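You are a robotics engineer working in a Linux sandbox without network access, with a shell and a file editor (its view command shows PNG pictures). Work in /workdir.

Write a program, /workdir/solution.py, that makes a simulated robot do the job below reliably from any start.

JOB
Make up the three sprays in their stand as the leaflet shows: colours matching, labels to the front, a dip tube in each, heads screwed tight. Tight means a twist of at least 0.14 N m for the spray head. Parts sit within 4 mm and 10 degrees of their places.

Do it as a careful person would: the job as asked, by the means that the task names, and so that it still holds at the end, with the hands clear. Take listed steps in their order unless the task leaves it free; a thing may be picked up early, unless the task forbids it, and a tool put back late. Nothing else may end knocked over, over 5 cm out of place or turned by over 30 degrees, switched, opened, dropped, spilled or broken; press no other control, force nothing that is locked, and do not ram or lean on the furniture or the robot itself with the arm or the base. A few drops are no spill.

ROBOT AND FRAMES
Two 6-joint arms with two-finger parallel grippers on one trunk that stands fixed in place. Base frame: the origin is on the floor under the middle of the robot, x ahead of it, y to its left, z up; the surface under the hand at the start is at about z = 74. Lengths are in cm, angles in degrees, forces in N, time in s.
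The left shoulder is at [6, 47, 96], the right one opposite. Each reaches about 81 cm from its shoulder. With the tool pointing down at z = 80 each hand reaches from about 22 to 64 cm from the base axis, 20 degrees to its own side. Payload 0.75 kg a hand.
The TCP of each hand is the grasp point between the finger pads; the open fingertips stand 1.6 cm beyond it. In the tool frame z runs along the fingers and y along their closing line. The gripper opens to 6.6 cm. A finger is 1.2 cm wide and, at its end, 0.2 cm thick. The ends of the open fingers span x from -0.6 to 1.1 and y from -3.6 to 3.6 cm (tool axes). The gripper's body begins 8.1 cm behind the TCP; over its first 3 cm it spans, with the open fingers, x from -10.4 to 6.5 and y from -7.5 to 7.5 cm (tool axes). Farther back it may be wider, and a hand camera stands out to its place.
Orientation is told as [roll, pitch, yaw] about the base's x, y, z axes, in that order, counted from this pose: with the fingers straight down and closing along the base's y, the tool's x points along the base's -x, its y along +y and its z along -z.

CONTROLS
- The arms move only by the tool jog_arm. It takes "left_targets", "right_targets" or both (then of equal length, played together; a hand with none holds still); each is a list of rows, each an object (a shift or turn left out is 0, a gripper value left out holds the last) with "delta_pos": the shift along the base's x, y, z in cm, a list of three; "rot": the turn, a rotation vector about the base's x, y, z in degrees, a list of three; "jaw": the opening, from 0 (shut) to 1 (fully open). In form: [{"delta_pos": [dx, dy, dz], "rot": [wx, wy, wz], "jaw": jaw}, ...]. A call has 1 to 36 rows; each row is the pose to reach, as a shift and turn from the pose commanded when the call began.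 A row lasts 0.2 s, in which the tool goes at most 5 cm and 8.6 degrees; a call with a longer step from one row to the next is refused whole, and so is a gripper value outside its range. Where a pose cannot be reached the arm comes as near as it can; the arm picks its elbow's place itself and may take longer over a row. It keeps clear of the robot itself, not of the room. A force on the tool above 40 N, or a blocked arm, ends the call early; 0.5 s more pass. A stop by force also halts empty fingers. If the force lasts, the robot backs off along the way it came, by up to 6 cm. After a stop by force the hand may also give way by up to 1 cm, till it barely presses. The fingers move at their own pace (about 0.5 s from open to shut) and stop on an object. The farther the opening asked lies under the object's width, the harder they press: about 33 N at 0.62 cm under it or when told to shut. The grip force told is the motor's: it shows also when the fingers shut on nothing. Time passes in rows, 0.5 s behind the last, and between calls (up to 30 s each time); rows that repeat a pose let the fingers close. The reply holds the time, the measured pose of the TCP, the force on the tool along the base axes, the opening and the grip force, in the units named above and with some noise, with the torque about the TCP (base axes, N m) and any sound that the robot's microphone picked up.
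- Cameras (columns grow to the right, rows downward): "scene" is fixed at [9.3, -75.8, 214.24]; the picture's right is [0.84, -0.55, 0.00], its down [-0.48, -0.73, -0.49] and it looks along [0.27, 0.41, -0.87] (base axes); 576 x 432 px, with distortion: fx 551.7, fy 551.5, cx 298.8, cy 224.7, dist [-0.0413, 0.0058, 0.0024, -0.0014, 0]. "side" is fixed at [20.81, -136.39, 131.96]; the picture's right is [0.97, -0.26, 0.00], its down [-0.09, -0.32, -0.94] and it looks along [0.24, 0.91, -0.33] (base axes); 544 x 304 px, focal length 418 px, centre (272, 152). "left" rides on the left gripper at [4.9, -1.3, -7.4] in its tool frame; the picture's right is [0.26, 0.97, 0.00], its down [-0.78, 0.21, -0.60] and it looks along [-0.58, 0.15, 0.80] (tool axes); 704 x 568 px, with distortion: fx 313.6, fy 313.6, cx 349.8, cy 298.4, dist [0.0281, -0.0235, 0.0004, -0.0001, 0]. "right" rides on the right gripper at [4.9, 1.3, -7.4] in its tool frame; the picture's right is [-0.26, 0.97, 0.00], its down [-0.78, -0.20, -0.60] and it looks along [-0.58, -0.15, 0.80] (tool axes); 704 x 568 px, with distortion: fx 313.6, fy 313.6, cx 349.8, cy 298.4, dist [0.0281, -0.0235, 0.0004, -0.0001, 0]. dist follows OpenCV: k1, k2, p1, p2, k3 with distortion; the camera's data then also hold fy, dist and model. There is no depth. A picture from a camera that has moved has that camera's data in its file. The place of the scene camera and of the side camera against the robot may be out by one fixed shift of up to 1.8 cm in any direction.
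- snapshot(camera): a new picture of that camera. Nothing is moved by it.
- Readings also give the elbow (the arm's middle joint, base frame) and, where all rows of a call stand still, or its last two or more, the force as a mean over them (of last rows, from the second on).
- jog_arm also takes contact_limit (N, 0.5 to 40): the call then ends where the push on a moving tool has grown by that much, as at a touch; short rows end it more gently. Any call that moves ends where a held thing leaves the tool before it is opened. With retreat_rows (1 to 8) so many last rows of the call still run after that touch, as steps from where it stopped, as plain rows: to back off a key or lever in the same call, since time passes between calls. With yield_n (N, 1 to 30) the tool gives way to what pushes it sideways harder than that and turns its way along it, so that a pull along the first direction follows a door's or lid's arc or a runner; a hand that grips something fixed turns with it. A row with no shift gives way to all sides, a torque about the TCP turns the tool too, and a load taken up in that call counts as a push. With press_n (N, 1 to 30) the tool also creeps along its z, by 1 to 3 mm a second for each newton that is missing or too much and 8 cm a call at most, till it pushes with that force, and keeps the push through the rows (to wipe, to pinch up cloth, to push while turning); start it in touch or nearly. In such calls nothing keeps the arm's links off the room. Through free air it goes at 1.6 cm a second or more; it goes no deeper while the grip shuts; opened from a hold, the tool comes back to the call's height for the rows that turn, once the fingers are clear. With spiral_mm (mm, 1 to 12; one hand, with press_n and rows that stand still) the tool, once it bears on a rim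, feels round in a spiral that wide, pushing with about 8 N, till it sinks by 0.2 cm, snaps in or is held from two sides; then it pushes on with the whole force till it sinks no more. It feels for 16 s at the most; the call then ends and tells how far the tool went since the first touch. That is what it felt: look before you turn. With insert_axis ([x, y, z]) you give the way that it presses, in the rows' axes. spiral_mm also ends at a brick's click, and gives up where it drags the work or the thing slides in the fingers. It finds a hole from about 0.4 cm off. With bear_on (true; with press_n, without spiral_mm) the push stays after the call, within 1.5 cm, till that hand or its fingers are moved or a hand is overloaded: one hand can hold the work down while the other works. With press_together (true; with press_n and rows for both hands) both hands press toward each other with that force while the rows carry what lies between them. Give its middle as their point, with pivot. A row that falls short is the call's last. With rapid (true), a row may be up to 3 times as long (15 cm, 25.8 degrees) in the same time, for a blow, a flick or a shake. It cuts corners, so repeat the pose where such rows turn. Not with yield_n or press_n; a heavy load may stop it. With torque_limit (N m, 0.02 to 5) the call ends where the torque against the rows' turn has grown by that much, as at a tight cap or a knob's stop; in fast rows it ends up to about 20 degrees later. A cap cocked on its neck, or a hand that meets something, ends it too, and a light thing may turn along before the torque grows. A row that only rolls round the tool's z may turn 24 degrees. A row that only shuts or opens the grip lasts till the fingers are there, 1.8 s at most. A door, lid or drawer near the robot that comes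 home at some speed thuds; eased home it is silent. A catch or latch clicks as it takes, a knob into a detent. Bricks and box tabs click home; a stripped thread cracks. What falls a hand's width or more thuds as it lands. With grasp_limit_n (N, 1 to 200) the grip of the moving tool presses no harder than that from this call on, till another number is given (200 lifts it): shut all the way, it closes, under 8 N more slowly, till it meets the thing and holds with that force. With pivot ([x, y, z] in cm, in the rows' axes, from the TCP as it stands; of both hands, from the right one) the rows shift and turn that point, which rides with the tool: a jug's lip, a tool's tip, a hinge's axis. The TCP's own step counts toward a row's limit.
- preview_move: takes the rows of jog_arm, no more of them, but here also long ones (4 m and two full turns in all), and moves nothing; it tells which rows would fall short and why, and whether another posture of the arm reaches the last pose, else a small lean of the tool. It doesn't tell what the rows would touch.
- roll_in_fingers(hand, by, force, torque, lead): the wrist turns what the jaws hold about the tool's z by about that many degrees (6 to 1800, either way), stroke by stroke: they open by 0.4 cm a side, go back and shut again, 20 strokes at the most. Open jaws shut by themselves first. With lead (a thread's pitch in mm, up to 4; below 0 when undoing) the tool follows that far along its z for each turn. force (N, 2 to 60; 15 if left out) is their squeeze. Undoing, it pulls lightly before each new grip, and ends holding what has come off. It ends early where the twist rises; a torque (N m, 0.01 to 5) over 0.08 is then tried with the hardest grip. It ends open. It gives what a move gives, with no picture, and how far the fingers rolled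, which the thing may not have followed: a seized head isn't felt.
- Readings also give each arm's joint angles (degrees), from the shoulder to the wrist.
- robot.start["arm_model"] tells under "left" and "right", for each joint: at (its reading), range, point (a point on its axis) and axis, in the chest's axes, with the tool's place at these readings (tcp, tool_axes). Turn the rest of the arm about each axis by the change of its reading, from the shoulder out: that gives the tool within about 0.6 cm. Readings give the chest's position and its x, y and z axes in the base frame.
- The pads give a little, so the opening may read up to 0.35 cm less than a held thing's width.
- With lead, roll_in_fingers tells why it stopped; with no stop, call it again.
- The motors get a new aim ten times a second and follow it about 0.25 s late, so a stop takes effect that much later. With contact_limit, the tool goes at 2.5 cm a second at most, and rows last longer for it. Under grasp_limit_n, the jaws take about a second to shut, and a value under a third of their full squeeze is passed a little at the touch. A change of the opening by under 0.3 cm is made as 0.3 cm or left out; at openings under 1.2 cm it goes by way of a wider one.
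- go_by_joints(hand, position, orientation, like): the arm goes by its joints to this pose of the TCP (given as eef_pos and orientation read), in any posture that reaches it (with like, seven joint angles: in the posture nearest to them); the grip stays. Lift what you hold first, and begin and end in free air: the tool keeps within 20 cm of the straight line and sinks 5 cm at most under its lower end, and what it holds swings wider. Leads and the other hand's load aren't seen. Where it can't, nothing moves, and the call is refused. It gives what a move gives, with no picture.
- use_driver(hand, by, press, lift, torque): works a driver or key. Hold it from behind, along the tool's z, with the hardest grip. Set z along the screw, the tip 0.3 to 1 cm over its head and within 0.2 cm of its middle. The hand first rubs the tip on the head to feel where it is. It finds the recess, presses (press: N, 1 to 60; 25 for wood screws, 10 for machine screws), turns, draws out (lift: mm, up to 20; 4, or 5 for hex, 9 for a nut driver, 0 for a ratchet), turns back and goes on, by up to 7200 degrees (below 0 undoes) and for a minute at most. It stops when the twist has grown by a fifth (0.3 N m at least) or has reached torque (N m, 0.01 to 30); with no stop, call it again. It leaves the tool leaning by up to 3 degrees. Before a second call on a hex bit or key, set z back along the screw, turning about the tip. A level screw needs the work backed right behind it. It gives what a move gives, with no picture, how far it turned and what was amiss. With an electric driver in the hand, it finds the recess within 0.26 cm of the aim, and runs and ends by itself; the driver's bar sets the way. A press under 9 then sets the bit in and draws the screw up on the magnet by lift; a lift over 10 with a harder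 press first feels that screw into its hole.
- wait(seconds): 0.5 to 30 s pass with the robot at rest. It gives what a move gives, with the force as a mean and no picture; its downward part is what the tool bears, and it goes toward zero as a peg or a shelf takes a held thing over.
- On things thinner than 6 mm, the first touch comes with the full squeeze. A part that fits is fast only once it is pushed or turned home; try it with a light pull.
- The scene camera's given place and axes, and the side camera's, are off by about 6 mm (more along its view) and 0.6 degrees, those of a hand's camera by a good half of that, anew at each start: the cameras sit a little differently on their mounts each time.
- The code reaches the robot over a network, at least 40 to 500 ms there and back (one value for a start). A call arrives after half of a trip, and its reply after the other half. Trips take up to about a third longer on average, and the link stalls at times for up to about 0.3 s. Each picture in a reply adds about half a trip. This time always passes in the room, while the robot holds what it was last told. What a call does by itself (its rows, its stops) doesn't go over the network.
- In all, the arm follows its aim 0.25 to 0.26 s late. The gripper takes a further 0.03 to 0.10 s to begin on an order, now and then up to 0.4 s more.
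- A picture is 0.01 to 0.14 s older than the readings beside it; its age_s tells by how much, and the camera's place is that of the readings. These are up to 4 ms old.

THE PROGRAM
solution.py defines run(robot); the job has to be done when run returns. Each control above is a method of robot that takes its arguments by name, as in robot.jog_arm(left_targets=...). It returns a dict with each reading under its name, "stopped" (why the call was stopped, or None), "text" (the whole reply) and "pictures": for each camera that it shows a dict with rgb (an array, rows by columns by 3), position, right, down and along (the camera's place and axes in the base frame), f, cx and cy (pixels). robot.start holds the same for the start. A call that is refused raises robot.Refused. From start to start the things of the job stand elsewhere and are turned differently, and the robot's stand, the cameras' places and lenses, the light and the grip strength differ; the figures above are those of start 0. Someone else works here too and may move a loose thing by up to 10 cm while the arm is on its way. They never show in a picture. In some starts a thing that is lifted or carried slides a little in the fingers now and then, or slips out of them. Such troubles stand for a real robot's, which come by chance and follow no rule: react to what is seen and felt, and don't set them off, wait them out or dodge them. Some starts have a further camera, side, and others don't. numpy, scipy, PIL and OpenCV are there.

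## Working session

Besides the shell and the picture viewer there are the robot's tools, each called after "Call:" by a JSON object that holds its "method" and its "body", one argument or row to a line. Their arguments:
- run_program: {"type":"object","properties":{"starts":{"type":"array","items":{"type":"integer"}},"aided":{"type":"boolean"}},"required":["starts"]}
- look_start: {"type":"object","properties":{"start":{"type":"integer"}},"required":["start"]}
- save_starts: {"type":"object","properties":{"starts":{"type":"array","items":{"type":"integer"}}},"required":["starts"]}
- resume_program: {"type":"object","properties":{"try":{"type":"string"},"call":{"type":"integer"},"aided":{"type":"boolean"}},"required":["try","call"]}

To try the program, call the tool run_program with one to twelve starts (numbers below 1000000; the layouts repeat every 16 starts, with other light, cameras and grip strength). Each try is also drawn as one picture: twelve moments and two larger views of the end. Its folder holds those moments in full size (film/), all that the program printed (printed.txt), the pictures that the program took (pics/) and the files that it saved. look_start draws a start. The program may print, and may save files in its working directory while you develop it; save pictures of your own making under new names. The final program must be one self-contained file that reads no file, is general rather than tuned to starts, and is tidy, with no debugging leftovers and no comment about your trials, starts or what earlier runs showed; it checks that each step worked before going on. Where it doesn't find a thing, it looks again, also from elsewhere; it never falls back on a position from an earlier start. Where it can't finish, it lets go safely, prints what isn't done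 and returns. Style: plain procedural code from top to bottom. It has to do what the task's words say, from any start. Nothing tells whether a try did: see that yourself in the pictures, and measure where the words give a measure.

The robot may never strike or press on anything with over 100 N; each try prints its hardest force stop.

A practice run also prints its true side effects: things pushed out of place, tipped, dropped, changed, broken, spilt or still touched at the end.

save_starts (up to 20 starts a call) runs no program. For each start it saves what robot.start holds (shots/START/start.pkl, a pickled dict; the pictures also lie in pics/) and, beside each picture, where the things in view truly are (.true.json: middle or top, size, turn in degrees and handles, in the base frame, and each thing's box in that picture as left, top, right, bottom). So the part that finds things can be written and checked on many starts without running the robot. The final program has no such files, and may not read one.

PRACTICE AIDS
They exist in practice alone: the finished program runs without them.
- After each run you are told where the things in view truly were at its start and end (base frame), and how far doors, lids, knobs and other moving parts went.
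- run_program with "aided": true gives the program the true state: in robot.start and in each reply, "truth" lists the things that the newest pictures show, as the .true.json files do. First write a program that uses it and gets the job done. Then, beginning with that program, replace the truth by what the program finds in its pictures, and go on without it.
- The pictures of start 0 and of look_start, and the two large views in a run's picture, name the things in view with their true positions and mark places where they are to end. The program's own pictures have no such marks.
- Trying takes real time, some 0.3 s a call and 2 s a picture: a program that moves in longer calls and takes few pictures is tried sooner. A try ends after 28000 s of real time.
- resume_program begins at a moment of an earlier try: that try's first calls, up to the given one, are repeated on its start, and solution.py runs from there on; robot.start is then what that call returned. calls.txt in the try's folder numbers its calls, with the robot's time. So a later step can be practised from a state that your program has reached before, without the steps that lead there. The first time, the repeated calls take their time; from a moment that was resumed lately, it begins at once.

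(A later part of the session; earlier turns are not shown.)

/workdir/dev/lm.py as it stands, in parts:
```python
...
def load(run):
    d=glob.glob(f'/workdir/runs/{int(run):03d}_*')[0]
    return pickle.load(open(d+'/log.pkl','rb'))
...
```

Call:
{"method": "run_program", "body": {
  "starts": [209,210,211,212,213,214,215,216,217,218,219,220]
}}

```text
start 209: the program ran to its end; ended at 1311 s after 754 calls; force stops 0; side effects: none; picture: runs/029_start209/film.png
truly, at the start (base frame, cm): spray stand middle [51.3, -7.5, 76.1], turned -96.0 degrees; refill bottle middle [47.5, 17.6, 81.9], turned -25.0 degrees; dip tube middle [58.0, 31.8, 82.0], turned 85.0 degrees; refill bottle middle [44.2, 32.4, 81.9], turned -28.0 degrees; dip tube middle [57.3, 24.4, 82.0], turned 85.0 degrees; refill bottle middle [52.6, 32.6, 81.9], turned -75.0 degrees; dip tube middle [57.0, 17.1, 82.0], turned 85.0 degrees; spray head middle [45.4, -44.6, 79.7], turned 0.0 degrees; spray head middle [45.3, -29.4, 79.7], turned 0.0 degrees; spray head middle [47.3, -37.0, 79.7], turned 0.0 degrees; spray head board middle [47.2, -37.0, 75.7], turned -90.0 degrees
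truly, at the end (base frame, cm): spray stand middle [31.8, -11.7, 76.1], turned -93.0 degrees; refill bottle middle [32.4, -0.4, 82.3], turned -98.0 degrees; dip tube middle [32.4, -0.4, 83.4], turned -47.0 degrees; refill bottle middle [31.8, -11.6, 82.3], turned -98.0 degrees; dip tube middle [31.4, -22.9, 83.4], turned -69.0 degrees; refill bottle middle [31.3, -22.8, 82.3], turned -99.0 degrees; dip tube middle [31.8, -11.6, 83.4], turned -5.0 degrees; spray head middle [32.5, 0.4, 91.3], turned -95.0 degrees; spray head middle [31.9, -10.8, 91.3], turned -96.0 degrees; spray head middle [31.4, -21.9, 91.3], turned -97.0 degrees; spray head board middle [47.0, -37.0, 75.7], turned -90.0 degrees
The three sprays are made up.

start 210: the program ran to its end; ended at 1025 s after 733 calls; force stops 0; side effects: none; picture: runs/029_start210/film.png
truly, at the start (base frame, cm): spray stand middle [41.8, -18.4, 76.1], turned -88.0 degrees; refill bottle middle [32.6, 2.7, 81.9], turned 86.0 degrees; dip tube middle [45.2, 18.4, 82.0], turned 85.0 degrees; refill bottle middle [36.1, 19.5, 81.9], turned 155.0 degrees; dip tube middle [44.6, 10.9, 82.0], turned 85.0 degrees; refill bottle middle [35.5, 11.8, 81.9], turned 0.0 degrees; dip tube middle [44.3, 3.7, 82.0], turned 85.0 degrees; spray head middle [26.7, -62.4, 79.7], turned -32.0 degrees; spray head middle [34.9, -49.5, 79.7], turned -32.0 degrees; spray head middle [32.5, -57.0, 79.7], turned -32.0 degrees; bottle and tube board middle [39.2, 11.5, 77.0], turned -95.0 degrees
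truly, at the end (base frame, cm): spray stand middle [32.7, -15.0, 76.1], turned -58.0 degrees; refill bottle middle [26.8, -5.5, 82.3], turned -63.0 degrees; dip tube middle [26.7, -5.5, 83.4], turned 59.0 degrees; refill bottle middle [32.7, -15.0, 82.3], turned -64.0 degrees; dip tube middle [32.7, -14.9, 83.4], turned 110.0 degrees; refill bottle middle [38.7, -24.5, 82.3], turned -63.0 degrees; dip tube middle [38.6, -24.4, 83.4], turned 105.0 degrees; spray head middle [26.3, -4.8, 91.3], turned -54.0 degrees; spray head middle [32.3, -14.2, 91.3], turned -61.0 degrees; spray head middle [38.2, -23.7, 91.3], turned -61.0 degrees; spray head board middle [32.4, -56.9, 75.7], turned -122.0 degrees; spray leaflet middle [60.9, -56.4, 87.3], turned -91.0 degrees
The three sprays are made up.

start 211: the program ran to its end; ended at 1235 s after 780 calls; force stops 0; side effects: none; picture: runs/029_start211/film.png
truly, at the start (base frame, cm): spray stand middle [50.1, -2.8, 76.1], turned -87.0 degrees; refill bottle middle [47.3, 18.3, 81.9], turned -62.0 degrees; dip tube middle [50.4, 35.7, 82.0], turned 100.0 degrees; refill bottle middle [29.3, 43.6, 75.9], turned 47.0 degrees; dip tube middle [51.8, 28.3, 82.0], turned 100.0 degrees; refill bottle middle [42.7, 26.8, 81.9], turned 15.0 degrees; dip tube middle [53.3, 21.2, 82.0], turned 100.0 degrees; spray head middle [52.6, -48.5, 79.7], turned 25.0 degrees; spray head middle [46.2, -34.7, 79.7], turned 25.0 degrees; spray head middle [51.2, -40.8, 79.7], turned 25.0 degrees; bottle and tube board middle [46.5, 27.5, 77.0], turned -80.0 degrees; spray head board middle [51.1, -40.8, 75.7], turned -65.0 degrees
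truly, at the end (base frame, cm): spray stand middle [33.4, -11.0, 76.1], turned -93.0 degrees; refill bottle middle [34.0, 0.2, 82.3], turned -99.0 degrees; dip tube middle [34.1, 0.3, 83.4], turned -116.0 degrees; refill bottle middle [33.4, -10.9, 82.3], turned -99.0 degrees; dip tube middle [33.3, -10.9, 83.4], turned 108.0 degrees; refill bottle middle [32.8, -22.1, 82.3], turned -99.0 degrees; dip tube middle [32.8, -22.1, 83.4], turned 78.0 degrees; spray head middle [34.1, 1.1, 91.3], turned -95.0 degrees; spray head middle [33.5, -10.0, 91.3], turned -95.0 degrees; spray head middle [32.8, -21.2, 91.3], turned -95.0 degrees; spray head board middle [51.0, -40.8, 75.7], turned -65.0 degrees; bottle and tube board middle [46.7, 27.3, 77.0], turned -80.0 degrees
The three sprays are made up.

start 212: the program ran to its end; ended at 1177 s after 778 calls; force stops 0; side effects: none; picture: runs/029_start212/film.png
truly, at the start (base frame, cm): spray stand middle [53.0, 9.2, 76.1], turned 11.0 degrees; refill bottle middle [47.7, 21.5, 81.9], turned 0.0 degrees; dip tube middle [53.9, 38.4, 82.0], turned 90.0 degrees; refill bottle middle [40.7, 40.7, 81.9], turned 88.0 degrees; dip tube middle [53.9, 30.9, 82.0], turned 90.0 degrees; refill bottle middle [47.6, 28.7, 81.9], turned 59.0 degrees; dip tube middle [54.2, 23.7, 82.0], turned 90.0 degrees; spray head middle [51.0, -39.7, 79.7], turned 26.0 degrees; spray head middle [44.4, -26.0, 79.7], turned 26.0 degrees; spray head middle [49.5, -32.0, 79.7], turned 26.0 degrees; bottle and tube board middle [48.5, 31.1, 77.0], turned -90.0 degrees; spray head board middle [49.3, -32.0, 75.7], turned -64.0 degrees
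truly, at the end (base frame, cm): spray stand middle [34.3, -6.4, 76.1], turned 89.0 degrees; refill bottle middle [34.0, -17.6, 82.3], turned 83.0 degrees; dip tube middle [34.3, -6.3, 83.4], turned -36.0 degrees; refill bottle middle [34.3, -6.4, 82.3], turned 83.0 degrees; dip tube middle [34.6, 4.7, 83.4], turned 166.0 degrees; refill bottle middle [34.5, 4.7, 82.3], turned 83.0 degrees; dip tube middle [34.1, -17.6, 83.4], turned -72.0 degrees; spray head middle [34.0, -18.4, 91.3], turned 86.0 degrees; spray head middle [34.3, -7.2, 91.3], turned 88.0 degrees; spray head middle [34.5, 3.9, 91.3], turned 86.0 degrees; spray head board middle [49.3, -32.1, 75.7], turned -64.0 degrees; bottle and tube board middle [48.5, 31.1, 77.0], turned -90.0 degrees
Trouble: the stand is not where it was
The three sprays are made up.

start 213: the program ran to its end; ended at 1226 s after 788 calls; force stops 0; side effects: none; picture: runs/029_start213/film.png
truly, at the start (base frame, cm): spray stand middle [48.7, -3.9, 76.1], turned -82.0 degrees; refill bottle middle [27.2, 19.2, 75.9], turned -90.0 degrees; dip tube middle [47.2, 33.9, 82.0], turned 100.0 degrees; refill bottle middle [40.4, 36.4, 81.9], turned 161.0 degrees; dip tube middle [48.6, 26.5, 82.0], turned 100.0 degrees; refill bottle middle [42.9, 24.2, 81.9], turned -176.0 degrees; dip tube middle [50.1, 19.4, 82.0], turned 100.0 degrees; spray head middle [50.0, -45.4, 79.7], turned -3.0 degrees; spray head middle [50.9, -30.2, 79.7], turned -3.0 degrees; spray head middle [52.4, -37.9, 79.7], turned -3.0 degrees; bottle and tube board middle [43.3, 25.6, 77.0], turned -80.0 degrees
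truly, at the end (base frame, cm): spray stand middle [38.3, -8.3, 76.1], turned -47.0 degrees; refill bottle middle [30.5, -0.1, 82.3], turned -52.0 degrees; dip tube middle [30.6, -0.2, 83.4], turned 79.0 degrees; refill bottle middle [38.3, -8.3, 82.3], turned -52.0 degrees; dip tube middle [38.4, -8.3, 83.4], turned -129.0 degrees; refill bottle middle [46.0, -16.4, 82.3], turned -52.0 degrees; dip tube middle [45.9, -16.4, 83.4], turned 28.0 degrees; spray head middle [30.0, 0.5, 91.3], turned -49.0 degrees; spray head middle [37.7, -7.7, 91.3], turned -47.0 degrees; spray head middle [45.5, -15.8, 91.3], turned -50.0 degrees; spray head board middle [52.2, -37.9, 75.7], turned -93.0 degrees; bottle and tube board middle [43.3, 25.6, 77.0], turned -80.0 degrees
The three sprays are made up.

start 214: the program ran to its end; ended at 112 s after 61 calls; force stops 0; side effects: spray stand is still touched; picture: runs/029_start214/film.png
truly, at the start (base frame, cm): spray stand middle [44.3, -8.1, 76.1], turned -94.0 degrees; refill bottle middle [38.9, 3.8, 76.3], turned 169.0 degrees; dip tube middle [47.1, 30.7, 82.0], turned 88.0 degrees; refill bottle middle [41.0, 30.8, 81.9], turned 31.0 degrees; dip tube middle [46.8, 23.2, 82.0], turned 88.0 degrees; refill bottle middle [37.6, 23.7, 81.9], turned 3.0 degrees; dip tube middle [46.7, 15.9, 82.0], turned 88.0 degrees; spray head middle [29.8, -53.7, 79.7], turned -21.0 degrees; spray head middle [35.2, -39.5, 79.7], turned -21.0 degrees; spray head middle [34.4, -47.3, 79.7], turned -21.0 degrees; bottle and tube board middle [41.4, 23.5, 77.0], turned -92.0 degrees
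truly, at the end (base frame, cm): spray stand middle [53.6, -15.5, 76.1], turned -86.0 degrees; refill bottle middle [39.7, 3.6, 75.9], turned 176.0 degrees; dip tube middle [47.1, 30.7, 82.0], turned 88.0 degrees; refill bottle middle [41.0, 30.8, 81.9], turned 31.0 degrees; dip tube middle [46.8, 23.2, 82.0], turned 88.0 degrees; refill bottle middle [37.6, 23.7, 81.9], turned 3.0 degrees; dip tube middle [46.7, 15.9, 82.0], turned 88.0 degrees; spray head middle [29.8, -53.7, 79.7], turned -21.0 degrees; spray head middle [35.2, -39.5, 79.7], turned -21.0 degrees; spray head middle [34.4, -47.3, 79.7], turned -21.0 degrees; spray leaflet middle [73.6, -39.3, 87.3], turned -93.0 degrees; spray head board middle [34.3, -47.2, 75.7], turned -111.0 degrees; bottle and tube board middle [41.4, 23.5, 77.0], turned -92.0 degrees
Trouble: row 1 steps farther than a row can; nothing moved
Trouble: row 1 steps farther than a row can; nothing moved
Trouble: row 1 steps farther than a row can; nothing moved
Trouble: row 1 steps farther than a row can; nothing moved
Trouble: row 1 steps farther than a row can; nothing moved
Trouble: row 1 steps farther than a row can; nothing moved
Trouble: row 1 steps farther than a row can; nothing moved
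Trouble: row 1 steps farther than a row can; nothing moved
Trouble: row 1 steps farther than a row can; nothing moved
Trouble: row 1 steps farther than a row can; nothing moved
Trouble: row 1 steps farther than a row can; nothing moved
Trouble: row 1 steps farther than a row can; nothing moved
Trouble: row 1 steps farther than a row can; nothing moved
Not done: the blue bottle is not in its pocket with its label to the front; the blue bottle has no dip tube; the blue head is not screwed tight; the green bottle is not in its pocket with its label to the front; the green bottle has no dip tube; the green head is not screwed tight; the pink bottle is not in its pocket with its label to the front; the pink bottle has no dip tube; the pink head is not screwed tight.

start 215: the program ran to its end; ended at 1037 s after 724 calls; force stops 0; side effects: none; picture: runs/029_start215/film.png
truly, at the start (base frame, cm): spray stand middle [40.3, -12.7, 76.1], turned -89.0 degrees; refill bottle middle [32.1, 8.6, 81.9], turned 53.0 degrees; dip tube middle [43.3, 24.3, 82.0], turned 91.0 degrees; refill bottle middle [34.2, 24.5, 81.9], turned 161.0 degrees; dip tube middle [43.4, 16.8, 82.0], turned 91.0 degrees; refill bottle middle [34.3, 16.8, 81.9], turned 6.0 degrees; dip tube middle [43.8, 9.6, 82.0], turned 91.0 degrees; spray head middle [35.4, -58.2, 79.7], turned -10.0 degrees; spray head middle [38.1, -43.3, 79.7], turned -10.0 degrees; spray head middle [38.8, -51.1, 79.7], turned -10.0 degrees; bottle and tube board middle [38.1, 16.8, 77.0], turned -89.0 degrees; spray leaflet middle [61.8, -37.3, 87.3], turned -89.0 degrees
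truly, at the end (base frame, cm): spray stand middle [31.9, -14.5, 76.1], turned -58.0 degrees; refill bottle middle [26.0, -5.0, 82.3], turned -63.0 degrees; dip tube middle [26.0, -5.1, 83.4], turned 1.0 degrees; refill bottle middle [31.9, -14.5, 82.3], turned -64.0 degrees; dip tube middle [31.9, -14.5, 83.4], turned 104.0 degrees; refill bottle middle [37.8, -24.0, 82.3], turned -64.0 degrees; dip tube middle [37.8, -23.9, 83.4], turned 109.0 degrees; spray head middle [25.5, -4.2, 91.3], turned -59.0 degrees; spray head middle [31.4, -13.7, 91.3], turned -60.0 degrees; spray head middle [37.3, -23.2, 91.3], turned -60.0 degrees; spray head board middle [38.6, -51.1, 75.7], turned -100.0 degrees; spray leaflet middle [61.8, -37.3, 87.3], turned -89.0 degrees; bottle and tube board middle [38.1, 16.8, 77.0], turned -89.0 degrees
The three sprays are made up.

start 216: the program ran to its end; ended at 1177 s after 734 calls; force stops 0; side effects: none; picture: runs/029_start216/film.png
truly, at the start (base frame, cm): spray stand middle [51.4, -4.4, 76.1], turned -82.0 degrees; refill bottle middle [45.4, 18.7, 81.9], turned 12.0 degrees; dip tube middle [51.4, 33.4, 82.0], turned 96.0 degrees; refill bottle middle [38.5, 34.8, 81.9], turned -2.0 degrees; dip tube middle [52.2, 25.9, 82.0], turned 96.0 degrees; refill bottle middle [46.5, 31.5, 81.9], turned -68.0 degrees; dip tube middle [53.3, 18.8, 82.0], turned 96.0 degrees; spray head middle [41.9, -43.6, 79.7], turned -16.0 degrees; spray head middle [46.1, -29.0, 79.7], turned -16.0 degrees; spray head middle [45.9, -36.9, 79.7], turned -16.0 degrees; bottle and tube board middle [46.8, 25.5, 77.0], turned -84.0 degrees; spray head board middle [45.8, -36.9, 75.7], turned -106.0 degrees
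truly, at the end (base frame, cm): spray stand middle [32.7, -10.8, 76.1], turned -90.0 degrees; refill bottle middle [32.6, 0.5, 82.3], turned -95.0 degrees; refill bottle middle [32.7, -10.7, 82.3], turned -95.0 degrees; refill bottle middle [32.8, -21.9, 82.3], turned -95.0 degrees; dip tube middle [32.8, -21.8, 83.4], turned 116.0 degrees; spray head middle [32.6, 1.3, 91.3], turned -89.0 degrees; spray head middle [32.7, -9.9, 91.3], turned -91.0 degrees; spray head middle [32.8, -21.1, 91.3], turned -92.0 degrees; spray head board middle [45.8, -36.9, 75.7], turned -106.0 degrees; bottle and tube board middle [46.8, 25.5, 77.0], turned -84.0 degrees
The three sprays are made up.

start 217: the program ran to its end; ended at 1107 s after 760 calls; force stops 0; side effects: none; picture: runs/029_start217/film.png
truly, at the start (base frame, cm): spray stand middle [43.2, -25.0, 76.1], turned 151.0 degrees; refill bottle middle [41.0, 1.8, 81.9], turned 25.0 degrees; dip tube middle [53.8, 16.3, 82.0], turned 85.0 degrees; refill bottle middle [44.8, 30.6, 75.9], turned -8.0 degrees; dip tube middle [53.1, 8.8, 82.0], turned 85.0 degrees; refill bottle middle [31.0, -0.9, 75.9], turned -88.0 degrees; dip tube middle [52.8, 1.6, 82.0], turned 85.0 degrees; spray head middle [37.7, -58.5, 79.7], turned 21.0 degrees; spray head middle [32.2, -44.3, 79.7], turned 21.0 degrees; spray head middle [36.8, -50.7, 79.7], turned 21.0 degrees; spray head board middle [36.7, -50.7, 75.7], turned -69.0 degrees
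truly, at the end (base frame, cm): spray stand middle [39.8, -12.8, 76.1], turned 117.0 degrees; refill bottle middle [45.0, -22.7, 82.3], turned 112.0 degrees; dip tube middle [39.9, -12.8, 83.4], turned -74.0 degrees; refill bottle middle [39.8, -12.8, 82.3], turned 112.0 degrees; dip tube middle [44.9, -22.7, 83.4], turned -68.0 degrees; refill bottle middle [34.7, -2.8, 82.3], turned 112.0 degrees; dip tube middle [34.7, -2.8, 83.4], turned 53.0 degrees; spray head middle [45.4, -23.5, 91.3], turned 117.0 degrees; spray head middle [40.2, -13.5, 91.3], turned 118.0 degrees; spray head middle [35.1, -3.6, 91.3], turned 119.0 degrees; spray head board middle [36.6, -50.7, 75.7], turned -69.0 degrees
The three sprays are made up.

start 218: the program ran to its end; ended at 1496 s after 914 calls; force stops 0; side effects: none; picture: runs/029_start218/film.png
truly, at the start (base frame, cm): spray stand middle [49.5, -0.4, 76.1], turned -84.0 degrees; refill bottle middle [28.8, 13.5, 75.9], turned -74.0 degrees; dip tube middle [48.2, 38.4, 82.0], turned 95.0 degrees; refill bottle middle [39.4, 41.5, 81.9], turned 119.0 degrees; dip tube middle [48.8, 30.9, 82.0], turned 95.0 degrees; refill bottle middle [44.2, 32.2, 81.9], turned 93.0 degrees; dip tube middle [49.6, 23.7, 82.0], turned 95.0 degrees; spray head middle [45.0, -43.1, 79.7], turned 26.0 degrees; spray head middle [38.4, -29.4, 79.7], turned 26.0 degrees; spray head middle [43.5, -35.4, 79.7], turned 26.0 degrees; bottle and tube board middle [43.5, 30.7, 77.0], turned -85.0 degrees
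truly, at the end (base frame, cm): spray stand middle [40.1, -9.2, 76.1], turned -44.0 degrees; refill bottle middle [32.0, -1.3, 82.3], turned -50.0 degrees; refill bottle middle [40.1, -9.2, 82.3], turned -50.0 degrees; refill bottle middle [48.1, -17.0, 82.3], turned -50.0 degrees; spray head middle [31.4, -0.8, 91.3], turned -43.0 degrees; spray head middle [39.5, -8.6, 91.3], turned -46.0 degrees; spray head middle [47.5, -16.4, 91.3], turned -47.0 degrees; spray head board middle [43.2, -35.5, 75.7], turned -64.0 degrees; bottle and tube board middle [43.5, 30.6, 77.0], turned -85.0 degrees
The three sprays are made up.

start 219: the program ran to its end; ended at 1202 s after 760 calls; force stops 0; side effects: none; picture: runs/029_start219/film.png
truly, at the start (base frame, cm): spray stand middle [45.7, -6.4, 76.1], turned 38.0 degrees; refill bottle middle [34.1, 15.3, 81.9], turned -40.0 degrees; dip tube middle [40.4, 30.5, 82.0], turned 93.0 degrees; refill bottle middle [29.0, 32.4, 81.9], turned 128.0 degrees; dip tube middle [40.8, 23.0, 82.0], turned 93.0 degrees; refill bottle middle [31.6, 22.7, 81.9], turned 8.0 degrees; dip tube middle [41.4, 15.8, 82.0], turned 93.0 degrees; spray head middle [39.0, -43.2, 79.7], turned -21.0 degrees; spray head middle [44.4, -29.0, 79.7], turned -21.0 degrees; spray head middle [43.5, -36.8, 79.7], turned -21.0 degrees; bottle and tube board middle [35.4, 22.9, 77.0], turned -87.0 degrees; spray head board middle [43.4, -36.8, 75.7], turned -111.0 degrees
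truly, at the end (base frame, cm): spray stand middle [31.3, -12.8, 76.1], turned 80.0 degrees; refill bottle middle [29.3, -23.8, 82.3], turned 74.0 degrees; refill bottle middle [31.3, -12.8, 82.3], turned 74.0 degrees; refill bottle middle [33.2, -1.9, 82.3], turned 74.0 degrees; spray head middle [29.1, -24.6, 91.3], turned 78.0 degrees; spray head middle [31.1, -13.6, 91.3], turned 78.0 degrees; spray head middle [33.0, -2.7, 91.3], turned 80.0 degrees; spray head board middle [43.3, -36.8, 75.7], turned -111.0 degrees; bottle and tube board middle [35.4, 22.9, 77.0], turned -87.0 degrees
The three sprays are made up.

start 220: the program ran to its end; ended at 1095 s after 703 calls; force stops 0; side effects: none; picture: runs/029_start220/film.png
truly, at the start (base frame, cm): spray stand middle [47.4, -6.4, 76.1], turned -94.0 degrees; refill bottle middle [47.0, 16.2, 81.9], turned -116.0 degrees; dip tube middle [53.5, 32.1, 82.0], turned 86.0 degrees; refill bottle middle [40.7, 33.4, 81.9], turned 2.0 degrees; dip tube middle [53.0, 24.6, 82.0], turned 86.0 degrees; refill bottle middle [43.9, 25.4, 81.9], turned 1.0 degrees; dip tube middle [52.8, 17.4, 82.0], turned 86.0 degrees; spray head middle [36.5, -46.1, 79.7], turned -8.0 degrees; spray head middle [38.5, -31.1, 79.7], turned -8.0 degrees; spray head middle [39.5, -38.9, 79.7], turned -8.0 degrees; spray head board middle [39.3, -38.8, 75.7], turned -98.0 degrees
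truly, at the end (base frame, cm): spray stand middle [29.3, -9.1, 76.1], turned -95.0 degrees; refill bottle middle [30.2, 2.0, 82.3], turned -100.0 degrees; dip tube middle [30.0, 1.9, 83.4], turned -15.0 degrees; refill bottle middle [29.3, -9.1, 82.3], turned -100.0 degrees; dip tube middle [28.4, -20.2, 83.4], turned -97.0 degrees; refill bottle middle [28.4, -20.2, 82.3], turned -100.0 degrees; dip tube middle [29.3, -9.0, 83.4], turned 102.0 degrees; spray head middle [30.2, 2.9, 91.3], turned -96.0 degrees; spray head middle [29.4, -8.2, 91.3], turned -98.0 degrees; spray head middle [28.5, -19.4, 91.3], turned -96.0 degrees; spray head board middle [39.2, -38.9, 75.7], turned -98.0 degrees; bottle and tube board middle [47.7, 25.1, 77.0], turned -94.0 degrees
The three sprays are made up.
```

```bash
cd /workdir && cat runs/029_start214/calls.txt | cut -c1-400 | tail -50; ls runs/029_start214 runs/029_start214/pics
```

```text
1 1.2 s wait
2 4.3 s jog_arm
3 7.7 s jog_arm
4 9.0 s wait
5 9.4 s snapshot
6 12.3 s jog_arm
7 13.6 s wait
8 14.0 s snapshot
9 16.3 s jog_arm
10 17.6 s wait
11 18.0 s snapshot
12 20.9 s jog_arm
13 22.2 s wait
14 22.6 s snapshot
15 25.6 s jog_arm
16 29.1 s jog_arm
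17 30.4 s wait
18 30.7 s snapshot
19 34.1 s jog_arm
20 35.4 s wait
21 35.8 s snapshot
22 37.6 s jog_arm
23 39.0 s wait
24 39.4 s snapshot
25 41.5 s jog_arm
26 42.8 s wait
27 43.2 s snapshot
28 75.6 s jog_arm
29 76.9 s wait
30 77.3 s snapshot
31 79.1 s jog_arm
32 80.4 s wait
33 80.8 s snapshot
34 82.7 s jog_arm
35 89.4 s jog_arm
36 91.1 s wait
37 92.8 s jog_arm
38 94.4 s wait
39 96.0 s wait
40 97.8 s wait
41 99.5 s wait
42 101.2 s wait
43 102.9 s wait
44 104.6 s wait
45 106.2 s wait
46 107.9 s wait
47 109.6 s wait
48 111.3 s wait
runs/029_start214:
calls.txt
film
film.png
pics
printed.txt
solution.py

runs/029_start214/pics:
000_left.json
000_left.png
000_right.json
000_right.png
000_scene.json
000_scene.png
000_side.json
000_side.png
006_left.json
006_left.png
010_left.json
010_left.png
013_left.json
013_left.png
017_left.json
017_left.png
022_right.json
022_right.png
026_right.json
026_right.png
029_right.json
029_right.png
033_right.json
033_right.png
037_right.json
037_right.png
040_right.json
040_right.png
```

View /workdir/runs/029_start214/film.png

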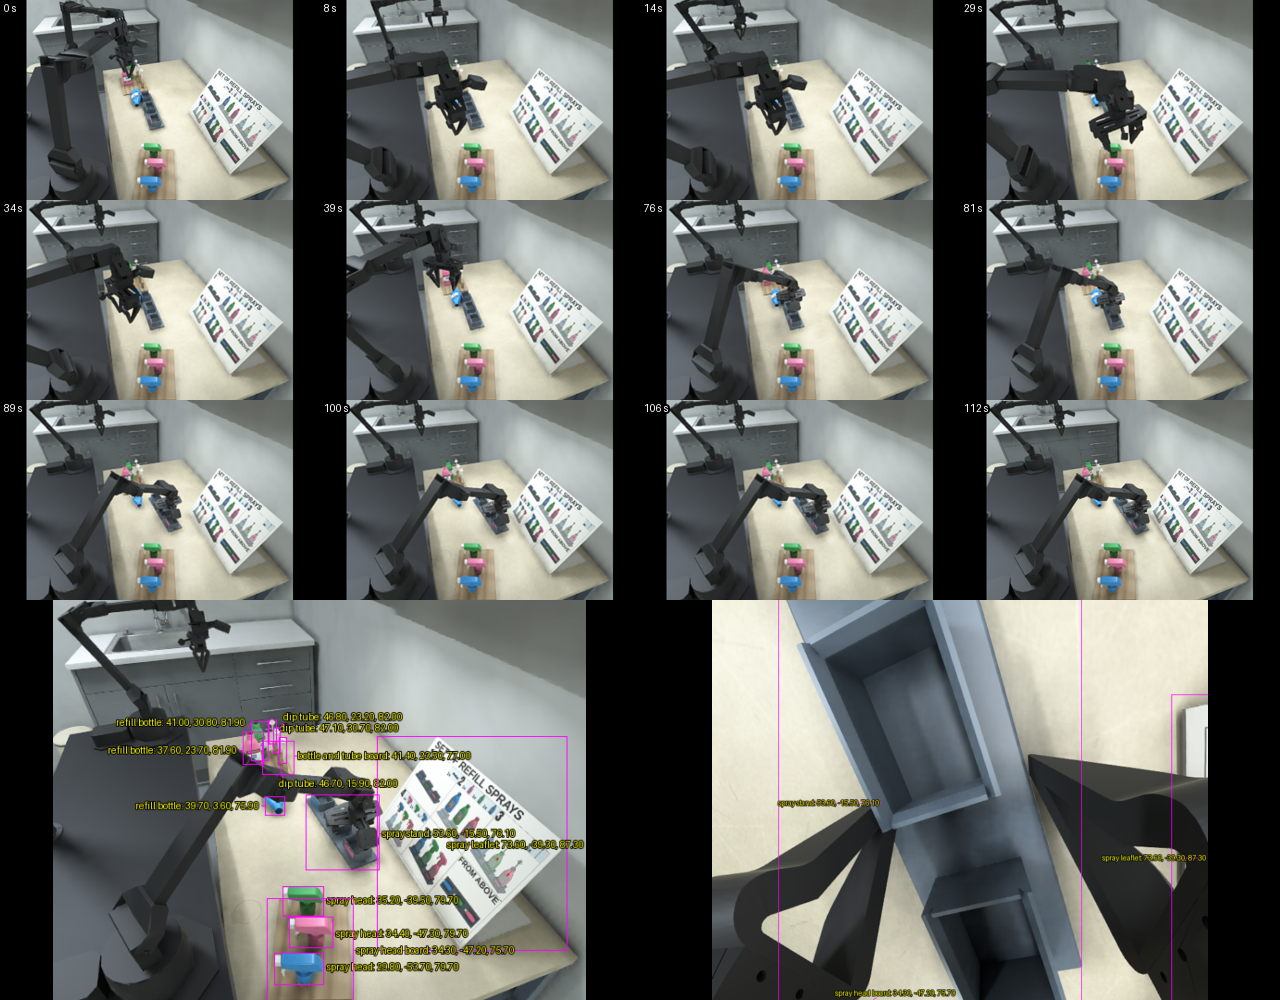

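```bash
cd /workdir && cat dev/mk.sh && cat dev/aid.py && cat dev/n.sh && grep -n "def jog" -A 42 src/p5_motion.py && grep -n "^def pull(" -A 32 src/p8_job.py
```

```text
#!/bin/bash
cd /workdir; cat src/p*.py dev/aid.py "$@" > solution.py; python3 -m pyflakes solution.py 2>/dev/null; python3 -c "import ast;ast.parse(open('solution.py').read())"
# ---- development aids
import pickle, time, traceback, zlib
np.set_printoptions(precision=2, suppress=True, linewidth=200)
LOG=[]; NOTES=[]; CALLS=[]
def wrap(angle): return (angle + 180) % 360 - 180
def P(p,o=(0,0,0)): return shift(*p)@turn(2,o[2])@turn(1,o[1])@turn(0,o[0])@DOWN
def save():
    [pickle.dump(LOG[k:k+150],open('log%d.pkl'%(k//150),'wb')) for k in range(0,len(LOG),150)]; pickle.dump(CALLS,open('calls.pkl','wb')); open('notes.txt','w').write('\n'.join(NOTES)+'\n')
def tpose(t):
    M=shift(t['centre'][0],t['centre'][1],t['foot_top_z'][0])@turn(2,t['yaw'])
    return M@shift(0.83) if t['name']=='spray head' else M
KIND={'spray stand':'stand','refill bottle':'bottle','dip tube':'tube','spray head':'head'}
def note(*a):
    s='c%s t%.0f '%(getattr(state['robot'],'n',0),state['reading']['time_s'])+' '.join(map(str,a)); NOTES.append(s)
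    if a[0]=='TROUBLE': print(s[:150]); NOTES.append(traceback.format_exc(limit=-6))
    if a[0] in('lowered','placed') and state.get('truth'): NOTES.append('        '+terr(a[1]))
    if state.get('echo'): print(s)
def snap_model(): return dict(nodes={n:{k:v for k,v in d.items() if k not in('parts','balls','skin')}|({'tints':np.median(d['tints'],0)[None].repeat(300,0)} if 'tints' in d else {}) for n,d in nodes.items()},cov=state['cov'].copy(),slack=dict(state['slack']),more={k:state[k] for k in('heights','free','inland','setbacks') if k in state}|{'posts':list(state['posts'])})
class Spy:
    """logs the pictures with the model as it stood before each"""
    def __init__(s,robot): s.r=robot; s.start=robot.start; s.Refused=robot.Refused; s.n=0
    def __getattr__(s,k):
        def f(**a):
            r=getattr(s.r,k)(**a); s.n+=1
            if r.get('truth') is not None: state['truth']=r['truth']
            CALLS.append((s.n,k,{q:(v if not q.endswith('targets') else (len(v),v[-1])) for q,v in a.items()},{q:v for q,v in r.items() if q not in('pictures','text','truth')}))
            if 'out of reach' in r['text']: note('REACH',[l[:400] for l in r['text'].split('\n') if 'out of reach' in l])
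            if r.get('stopped'): note('STOP',r['stopped'][:150])
            for l in r['text'].split('\n'):
                if any(w in l for w in('thud','crack','click','heard','sound')): note('SOUND',l[:150])
            if k=='snapshot':
                pic=dict(r['pictures'][a['camera']]); pic['jpg']=cv2.imencode('.jpg',pic.pop('rgb')[...,::-1],[cv2.IMWRITE_JPEG_QUALITY,93,cv2.IMWRITE_JPEG_SAMPLING_FACTOR,cv2.IMWRITE_JPEG_SAMPLING_FACTOR_444])[1]
                f=__import__('sys')._getframe(); tag=[]
                while f and f.f_code.co_name!='run': tag.append(f.f_code.co_name); f=f.f_back
                LOG.append(dict(tag='<'.join(t for t in tag if t not in('f','photograph','look','<listcomp>','work','next_step','go','carry')),cam=a['camera'],pic=pic,read={k:v for k,v in state['reading'].items() if k not in('pictures','arm_model')},truth=r.get('truth'),model=snap_model(),call=s.n))
            return r
        return f
_look=look
def look(h):
    F=_look(h); LOG[-1]['fits']={n:(f['count'],round(float(f['share']),2),round(f['surprise'],1)) for n,f in F.items() if f}
    NOTES.append('   #%d c%d %s %s: '%(len(LOG)-1,LOG[-1]['call'],h[0],LOG[-1]['tag'])+' '.join('%s(%d %.2f %.1f)'%(''.join(w[0] for w in n.split()),*f) for n,f in LOG[-1]['fits'].items()))
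    return F
def go(robot): work(robot)
def run(robot):
    begin(Spy(robot)); t0=time.process_time()
    try: go(state['robot'])
    except Exception as e:
        traceback.print_exc(limit=-4); NOTES.append(traceback.format_exc())
    finally: print('end t%.0f cpu%.0f calls%d pics%d'%(state['reading']['time_s'],time.process_time()-t0,state['robot'].n,len(LOG))); LOG.append(dict(tag='end',cam=None,model=snap_model())); save()
def terr(n):
    T=[t for t in state['truth'] if KIND.get(t['name'])==nodes[n]['kind']]
    if not T: return 'no truth'
    mid={'stand':(0,0,2.1),'bottle':(0,0,7.1),'tube':(0,0,7.2),'head':(-.83,0,3.5)}[nodes[n]['kind']]; c=apply(world(n),mid)
    t=min(T,key=lambda t:norm(c-t['centre'])); return 'true %s y%s t%s z%s | est-true %s y%.1f t%.1f'%(t['centre'],t['yaw'],t['tilt'],t['foot_top_z'],c-t['centre'],wrap(heading(world(n)[:3,0])-t['yaw']),lean(world(n)[:3,2]))
#!/bin/bash
grep -v '^    [a-z~^]\|^Traceback\|^<run_path\|^$\|^ *[~^]*$' /workdir/runs/$1/notes.txt | sed 's/  File "solution.py", line [0-9]*, in /   in /' | awk '/^   in /{printf "%s", $2"<"; p=1; next} p{print ""; p=0} {print}'
133:def jog(hand, postures, pace=4.0, gap=None, touch=False, first_rows=(), **options):
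134-    """Drive the arm through postures at pace cm a row, leading each joint by its play.
135-
136-    Returns why the robot stopped early, or None."""
137-    path = [joints(hand)]
138-    for q in postures:
139-        path += list(np.linspace(path[-1], q, 2 + int(sweep(path[-1], q) / 0.3))[1:])
140-    slack, aims = state["slack"][hand], []
141-    for before, q in zip(path[:1] + path, path):
142-        slack = np.clip(slack - 10 * (q - before), -PLAY, PLAY) if aims else slack
143-        aims.append(q - sag(q) - slack)
144-    poses, kept = forward(hand, np.array(aims)), [0]
145-    for k in range(2, len(aims)):
146-        step = difference(poses[kept[-1]], poses[k])
147-        if norm(forward(hand, path[k])[:3, 3] - forward(hand, path[kept[-1]])[:3, 3]) > pace \
148-                or norm(step[3:]) > 4.8 or norm(step[:3]) > 8.2 or sweep(path[kept[-1]], path[k]) > 2 * pace:
149-            kept.append(k - 1)
150-    kept.append(len(aims) - 1)
151-    for first in range(0, len(kept) - 1, 35):
152-        chunk = kept[first:first + 36]
153-        rows = [{"delta_pos": (poses[k] - poses[chunk[0]])[:3, 3].tolist(),
154-                 "rot": rotation_vector(poses[k][:3, :3] @ poses[chunk[0]][:3, :3].T).tolist()} for k in chunk[1:]]
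155-        if gap is not None:
156-            rows[0]["jaw"] = gap / OPEN
157-        reply = state["robot"].jog_arm(**{hand + "_targets": [*first_rows, *rows]}, **options)
158-        take_reading(reply)
159-        if reply["stopped"] or "out of reach" in reply["text"]:
160-            state["slack"] = {side: -sag(joints(side)) for side in HANDS}
161-            return reply["stopped"] or "out of reach"
162-    moved = abs(joints(hand) - path[0]) > 0.25
163-    left_over = joints(hand) - sag(joints(hand)) - aims[-1]
164-    state["slack"][hand] = left_over if touch else np.where(moved, slack, np.clip(left_over, -PLAY, PLAY))
165-    return None
166-
167-
168-def straight(first, second):
169-    """Poses along the straight way between two poses of the tool."""
170-    step = difference(first, second)
171-    count = 1 + int(max(norm(step[3:]), norm(step[:3]) / 5))
172-    return np.array([first @ nudge(step * k / count) for k in range(1, count + 1)])
173-
174-
175-def follow(hand, poses, pace=2.0, **options):
105:def pull(hand, grip, pocket, path):
106-    """Draw the stand along a path by one of its pockets; the soft arm trails, so it aims ahead by what it falls short."""
107-    grasp(hand, "stand", "stand", grip)
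108-    hitch, in_hand = np.array([POCKETS[pocket], 0, 0, 1]), inv(world(hand)) @ world("stand")
109-    tools, lead = path @ inv(path[0]) @ world(hand), np.zeros(3)
110-    for poses in [tools[1:]] + [tools[-1:]] * 3:
111-        stop = follow(hand, shift(*lead) @ poses, 0.7, touch=True)
112-        short = (tools[-1] - world(hand))[:3, 3] * (1, 1, 0)
113-        note("pulled", short, state["reading"][hand + "_ft_force"], finger_gap(hand), stop)
114-        lead += short
115-        if stop or norm(short) < 0.8 or norm(lead) > 6 or not is_holding(hand, "stand"):
116-            break
117-    reached = world(hand) @ in_hand @ hitch
118-    pose = path[norm(path @ hitch - reached, axis=1).argmin()]
119-    relax(hand)
120-    set_fingers(hand, OPEN)
121-    reset_node("stand", None, shift(*(reached - pose @ hitch)[:2]) @ pose, np.zeros(6))
122-    unsettle("stand", world("stand") @ shift(POCKETS[pocket]), (0.1, 0.1, 4, 1.2, 0.4, 0.03))
123-    draw_back(hand)
124-    go_and_see([hand], apply(world("stand"), (0, 0, 2)), range(0, 360, 30), (50, 65), ["stand"])
125-    if not seen(look(hand), "stand"):
126-        raise Trouble("the stand is not where it was pulled to")
127-
128-
129-def draw_stand_closer():
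130-    """Make one pull, or clear a bottle out of the stand's way. Returns whether anything could be done."""
131-    plan = plan_pull()
132-    if in_hand():
133-        return plan["path"] is not None and set_aside(in_hand()[0])
134-    loose = [name for name in things("bottle") if not nodes[name]["parent"]]
135-    loose.sort(key=lambda name: abs(flat(middle(name)) - stand_place()[0]))
136-    for names in [[name] for name in loose] + [loose] if plan["left"] > 1 else []:
137-        memory = remember()
```

```bash
cd /workdir && dev/mk.sh && tail -3 solution.py | cut -c1-80
```

```text
    if not T: return 'no truth'
    mid={'stand':(0,0,2.1),'bottle':(0,0,7.1),'tube':(0,0,7.2),'head':(-.83,0,3.
    t=min(T,key=lambda t:norm(c-t['centre'])); return 'true %s y%s t%s z%s | est
```

Call:
{"method": "run_program", "body": {
  "starts": [214],
  "aided": true
}}

```text
start 214: the program ran to its end; ended at 114 s after 61 calls; force stops 0; side effects: spray stand is still touched; picture: runs/030_start214/film.png
truly, at the start (base frame, cm): spray stand middle [44.3, -8.1, 76.1], turned -94.0 degrees; refill bottle middle [38.9, 3.8, 76.3], turned 169.0 degrees; dip tube middle [47.1, 30.7, 82.0], turned 88.0 degrees; refill bottle middle [41.0, 30.8, 81.9], turned 31.0 degrees; dip tube middle [46.8, 23.2, 82.0], turned 88.0 degrees; refill bottle middle [37.6, 23.7, 81.9], turned 3.0 degrees; dip tube middle [46.7, 15.9, 82.0], turned 88.0 degrees; spray head middle [29.8, -53.7, 79.7], turned -21.0 degrees; spray head middle [35.2, -39.5, 79.7], turned -21.0 degrees; spray head middle [34.4, -47.3, 79.7], turned -21.0 degrees; bottle and tube board middle [41.4, 23.5, 77.0], turned -92.0 degrees
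truly, at the end (base frame, cm): spray stand middle [53.6, -15.6, 76.1], turned -87.0 degrees; refill bottle middle [39.8, 3.6, 75.9], turned 175.0 degrees; dip tube middle [47.1, 30.7, 82.0], turned 88.0 degrees; refill bottle middle [41.0, 30.8, 81.9], turned 31.0 degrees; dip tube middle [46.8, 23.2, 82.0], turned 88.0 degrees; refill bottle middle [37.6, 23.7, 81.9], turned 3.0 degrees; dip tube middle [46.7, 15.9, 82.0], turned 88.0 degrees; spray head middle [29.8, -53.7, 79.7], turned -21.0 degrees; spray head middle [35.2, -39.5, 79.7], turned -21.0 degrees; spray head middle [34.4, -47.3, 79.7], turned -21.0 degrees; spray leaflet middle [73.6, -39.3, 87.3], turned -93.0 degrees; spray head board middle [34.3, -47.2, 75.7], turned -111.0 degrees; bottle and tube board middle [41.4, 23.5, 77.0], turned -92.0 degrees
c35 t92 TROUBLE row 1 steps farther than a row can; nothing moved
c37 t95 TROUBLE row 1 steps farther than a row can; nothing moved
c38 t97 TROUBLE row 1 steps farther than a row can; nothing moved
c39 t98 TROUBLE row 1 steps farther than a row can; nothing moved
c40 t100 TROUBLE row 1 steps farther than a row can; nothing moved
c41 t102 TROUBLE row 1 steps farther than a row can; nothing moved
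c42 t104 TROUBLE row 1 steps farther than a row can; nothing moved
c43 t105 TROUBLE row 1 steps farther than a row can; nothing moved
c44 t107 TROUBLE row 1 steps farther than a row can; nothing moved
c45 t108 TROUBLE row 1 steps farther than a row can; nothing moved
c46 t110 TROUBLE row 1 steps farther than a row can; nothing moved
c47 t112 TROUBLE row 1 steps farther than a row can; nothing moved
c48 t114 TROUBLE row 1 steps farther than a row can; nothing moved
Not done: the blue bottle is not in its pocket with its label to the front; the blue bottle has no dip tube; the blue head is not screwed tight; the green bottle is not in its pocket with its label to the front; the green bottle has no dip tube; the green head is not screwed tight; the pink bottle is not in its pocket with its label to the front; the pink bottle has no dip tube; the pink head is not screwed tight.
end t114 cpu31 calls48 pics10
```

```bash
cd /workdir && dev/n.sh 030_start214 | head -40 | cut -c1-260; cat dev/off.py; python3 - <<'E'
import pickle,numpy as np
np.set_printoptions(precision=2,suppress=True,linewidth=200)
C=pickle.load(open('runs/030_start214/calls.pkl','rb'))
for c in C[27:39]:
    r=c[3]; print(c[0],c[1],{k:(v if not k.endswith('targets') else (v[0],{a:np.round(b,1) for a,b in v[1].items()})) for k,v in c[2].items()}); print('    ',[r.get('right_'+k) for k in('eef_pos','orientation','ft_force','wrist_torque','finger_gap','joint angles')])
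L=pickle.load(open('runs/030_start214/log0.pkl','rb')); print(L[-1]['model']['slack'])
E
```

```text
c27 t43 pull right 1 9 [44.3  -8.09] to [ 55.61 -19.41] yaw -94 cost 21.6 left 0.0 tilt 22
   #8 c30 r aim<grasp<pull<draw_stand_closer: s(333 0.72 0.7) bb(93 0.98 0.3)
   #9 c33 r aim<grasp<pull<draw_stand_closer: s(275 0.88 0.5) bb(111 0.98 0.8)
c35 t92 pulled [ 4.36 -5.73  0.  ] [-30.6, 13.5, 0.7] 4.98 None
c35 t92 TROUBLE row 1 steps farther than a row can; nothing moved
pull<relax<jog<f<
Refused: row 1 steps farther than a row can; nothing moved
c37 t95 TROUBLE row 1 steps farther than a row can; nothing moved
slide<follow<jog<f<
Refused: row 1 steps farther than a row can; nothing moved
c38 t97 TROUBLE row 1 steps farther than a row can; nothing moved
slide<follow<jog<f<
Refused: row 1 steps farther than a row can; nothing moved
c39 t98 TROUBLE row 1 steps farther than a row can; nothing moved
slide<follow<jog<f<
Refused: row 1 steps farther than a row can; nothing moved
c40 t100 TROUBLE row 1 steps farther than a row can; nothing moved
slide<follow<jog<f<
Refused: row 1 steps farther than a row can; nothing moved
c41 t102 TROUBLE row 1 steps farther than a row can; nothing moved
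slide<follow<jog<f<
Refused: row 1 steps farther than a row can; nothing moved
c42 t104 TROUBLE row 1 steps farther than a row can; nothing moved
slide<follow<jog<f<
Refused: row 1 steps farther than a row can; nothing moved
c43 t105 TROUBLE row 1 steps farther than a row can; nothing moved
"""offline loading of the solution's parts"""
import sys,glob,pickle,os
sys.path.insert(0,'/workdir/dev')
from lm import mont
for f in sorted(glob.glob('/workdir/src/p*.py'))+['/workdir/dev/aid.py']: exec(compile(open(f).read(),f,'exec'),globals())
class Fake:
    n=0
    class Refused(Exception): pass
    def __init__(s,start): s.start=start
def loadrun(d):
    return sum((pickle.load(open(f,'rb')) for f in sorted(glob.glob('/workdir/runs/'+d+'/log*.pkl'))),[])
def pic(l):
    p=dict(l['pic'])
    if 'jpg' in p: p['rgb']=np.ascontiguousarray(cv2.imdecode(p['jpg'],1)[...,::-1])
    return p
def beginlog(L):
    st=dict(L[0]['read']); st['pictures']={}
    base=L[0]['read']
    for h in HANDS:
        l=[l for l in L if l['cam']==h][0]; p=dict(l['pic'])
        Q=lambda r: np.array(r[h+'_joint angles'])[[0,1,3,4,5,6]]
        C=forward(h,Q(base))@inv(forward(h,Q(l['read'])))@camera_pose(p)
        p.update(position=C[:3,3],right=C[:3,0],down=C[:3,1],along=C[:3,2]); st['pictures'][h]=p
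    begin(Fake(st))
_SH={}
def restore(l):
    """the model as it stood before log entry l"""
    M=l['model']; nodes.clear(); nodes.update({n:dict(d) for n,d in M['nodes'].items()}); state.update(setbacks=0,posts=[]); state.update(M.get('more',{}))
    state.update(robot=Fake(None),cov=M['cov'].copy(),slack=dict(M['slack']),chance=np.random.default_rng(0),truth=l.get('truth'))
    if 'free' in M.get('more',{}) and 'inland' not in M['more']: state['inland']=ndimage.distance_transform_edt(np.pad(next(patches(state['free']>0)),1))[1:-1,1:-1]-.5
    if 'read' in l: state['reading']=l['read']
    for n,d in nodes.items():
        if 'kind' in d:
            k=d['kind'],d['colour']
            for q,v in dict(laid=0,turned=0.,way=1,tight=False,undone=False).items(): d.setdefault(q,v)
            if k not in _SH: p=shape_of(*k); _SH[k]=p,shape_balls(p),shape_skin(p[:-2 if k[0]=='tube' else None],d['paint'])
            d['parts'],d['balls'],d['skin']=_SH[k]
def drawfits(view,fs,sc=1,gain=1.2,polys=()):
    im=cv2.resize((255*np.clip(view['image']/255.,0,1)**(1/gain)).astype(np.uint8),None,fx=sc,fy=sc,interpolation=cv2.INTER_CUBIC)
    for p in polys: cv2.polylines(im,[np.int32((p+.5)*sc)],True,(0,255,255))
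    for f in fs:
        if f is None: continue
        for p,g in zip(f['marks']['pixel'],f['hits']):
            p=(p+.5)*sc-.5; cv2.circle(im,(int(round(p[0])),int(round(p[1]))),1,(255,255,0) if g else (255,0,0),-1)
    return im
def cropfit(view,f,sc=2,w=400,h=400,fs=None):
    S=f['marks']['pixel']; c=((S.max(0)+S.min(0))/2).astype(int); im=np.pad(drawfits(view,fs or [f],sc),((h,h),(w,w),(0,0)))
    return im[sc*c[1]+h//2:sc*c[1]+h*3//2,sc*c[0]+w//2:sc*c[0]+w*3//2][::-1,::-1]
def addall():
    add_thing('stand','stand')
    for k,c in enumerate(COLOURS): add_thing(c+' bottle','bottle',c); add_thing(c+' head','head',c); add_thing('dip tube %d'%(k+1),'tube')
28 jog_arm {'right_targets': (17, {'delta_pos': array([ 10.7,   4.6, -27.6]), 'rot': array([  15.1,   25.3, -121.3])})}
     [[44.45, -10.25, 81.98], [-4.7, 22.5, -103.9], [2.3, 2.0, 4.9], [-0.14, 0.16, 0.14], 6.6, [37.2, 36.6, 0.0, 86.0, 25.3, 45.3, 124.1]]
29 wait {'seconds': 0.5}
     [[44.41, -10.3, 81.9], [-4.7, 22.5, -104.1], [2.0, 2.1, 3.9], [-0.12, 0.18, 0.18], 6.6, [37.2, 36.6, 0.0, 86.2, 25.4, 45.1, 124.1]]
30 snapshot {'camera': 'right'}
     [None, None, None, None, None, None]
31 jog_arm {'right_targets': (3, {'delta_pos': array([ 0.3,  2.1, -3.5]), 'rot': array([ 1.1, -0.9,  0.7])})}
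     [[44.53, -8.75, 78.08], [-4.9, 22.7, -104.0], [-8.9, -8.2, 4.2], [-0.15, 0.16, 0.1], 6.6, [38.4, 42.5, 0.0, 83.5, 27.1, 41.9, 122.9]]
32 wait {'seconds': 0.5}
     [[44.54, -8.73, 78.06], [-4.9, 22.7, -104.0], [-9.2, -8.8, 4.5], [-0.16, 0.16, 0.12], 6.6, [38.4, 42.6, 0.0, 83.4, 27.1, 41.9, 122.9]]
33 snapshot {'camera': 'right'}
     [None, None, None, None, None, None]
34 jog_arm {'right_targets': (3, {'jaw': np.float64(0.0)}), 'grasp_limit_n': 200}
     [[44.62, -8.65, 78.08], [-4.9, 23.0, -104.0], [-8.6, -9.5, 4.9], [0.0, 0.17, -0.04], 4.92, [38.4, 42.6, 0.0, 83.4, 27.4, 41.7, 122.6]]
35 jog_arm {'right_targets': (29, {'delta_pos': array([ 11.4, -11.9,   0.2]), 'rot': array([-0. , -0.6,  0.2])})}
     [[51.51, -14.19, 77.42], [-6.9, 23.4, -98.3], [-30.6, 13.5, 0.7], [0.28, 0.04, -0.11], 4.98, [27.8, 50.2, 0.0, 69.8, 28.5, 55.0, 109.1]]
36 wait {'seconds': 0.5}
     [[53.53, -17.04, 77.41], [-6.3, 23.9, -100.4], [-17.8, 8.1, 0.7], [0.25, 0.06, 0.13], 5.02, [24.2, 50.4, 0.0, 69.6, 28.8, 55.0, 107.5]]
37 jog_arm {'right_targets': (3, {'jaw': np.float64(1.0)}), 'grasp_limit_n': 200}
     [[54.81, -19.06, 77.3], [-5.7, 23.3, -102.6], [-7.7, 2.2, 1.1], [0.18, -0.04, -0.01], 6.6, [22.0, 50.4, 0.0, 69.6, 27.8, 54.6, 108.1]]
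38 wait {'seconds': 0.5}
     [[54.81, -19.06, 77.3], [-5.7, 23.3, -102.6], [-7.8, 2.1, 1.4], [0.21, -0.04, -0.05], 6.6, [22.0, 50.4, 0.0, 69.6, 27.8, 54.6, 108.1]]
39 wait {'seconds': 0.5}
     [[54.81, -19.06, 77.3], [-5.7, 23.3, -102.6], [-8.1, 2.5, 2.7], [0.18, -0.03, -0.06], 6.6, [22.0, 50.4, 0.0, 69.6, 27.8, 54.6, 108.1]]
{'left': array([ 0.2 ,  1.2 , -0.35, -0.2 ,  0.2 ,  0.22]), 'right': array([ 7.11, -0.56,  0.83,  1.26,  0.45,  0.81])}
```

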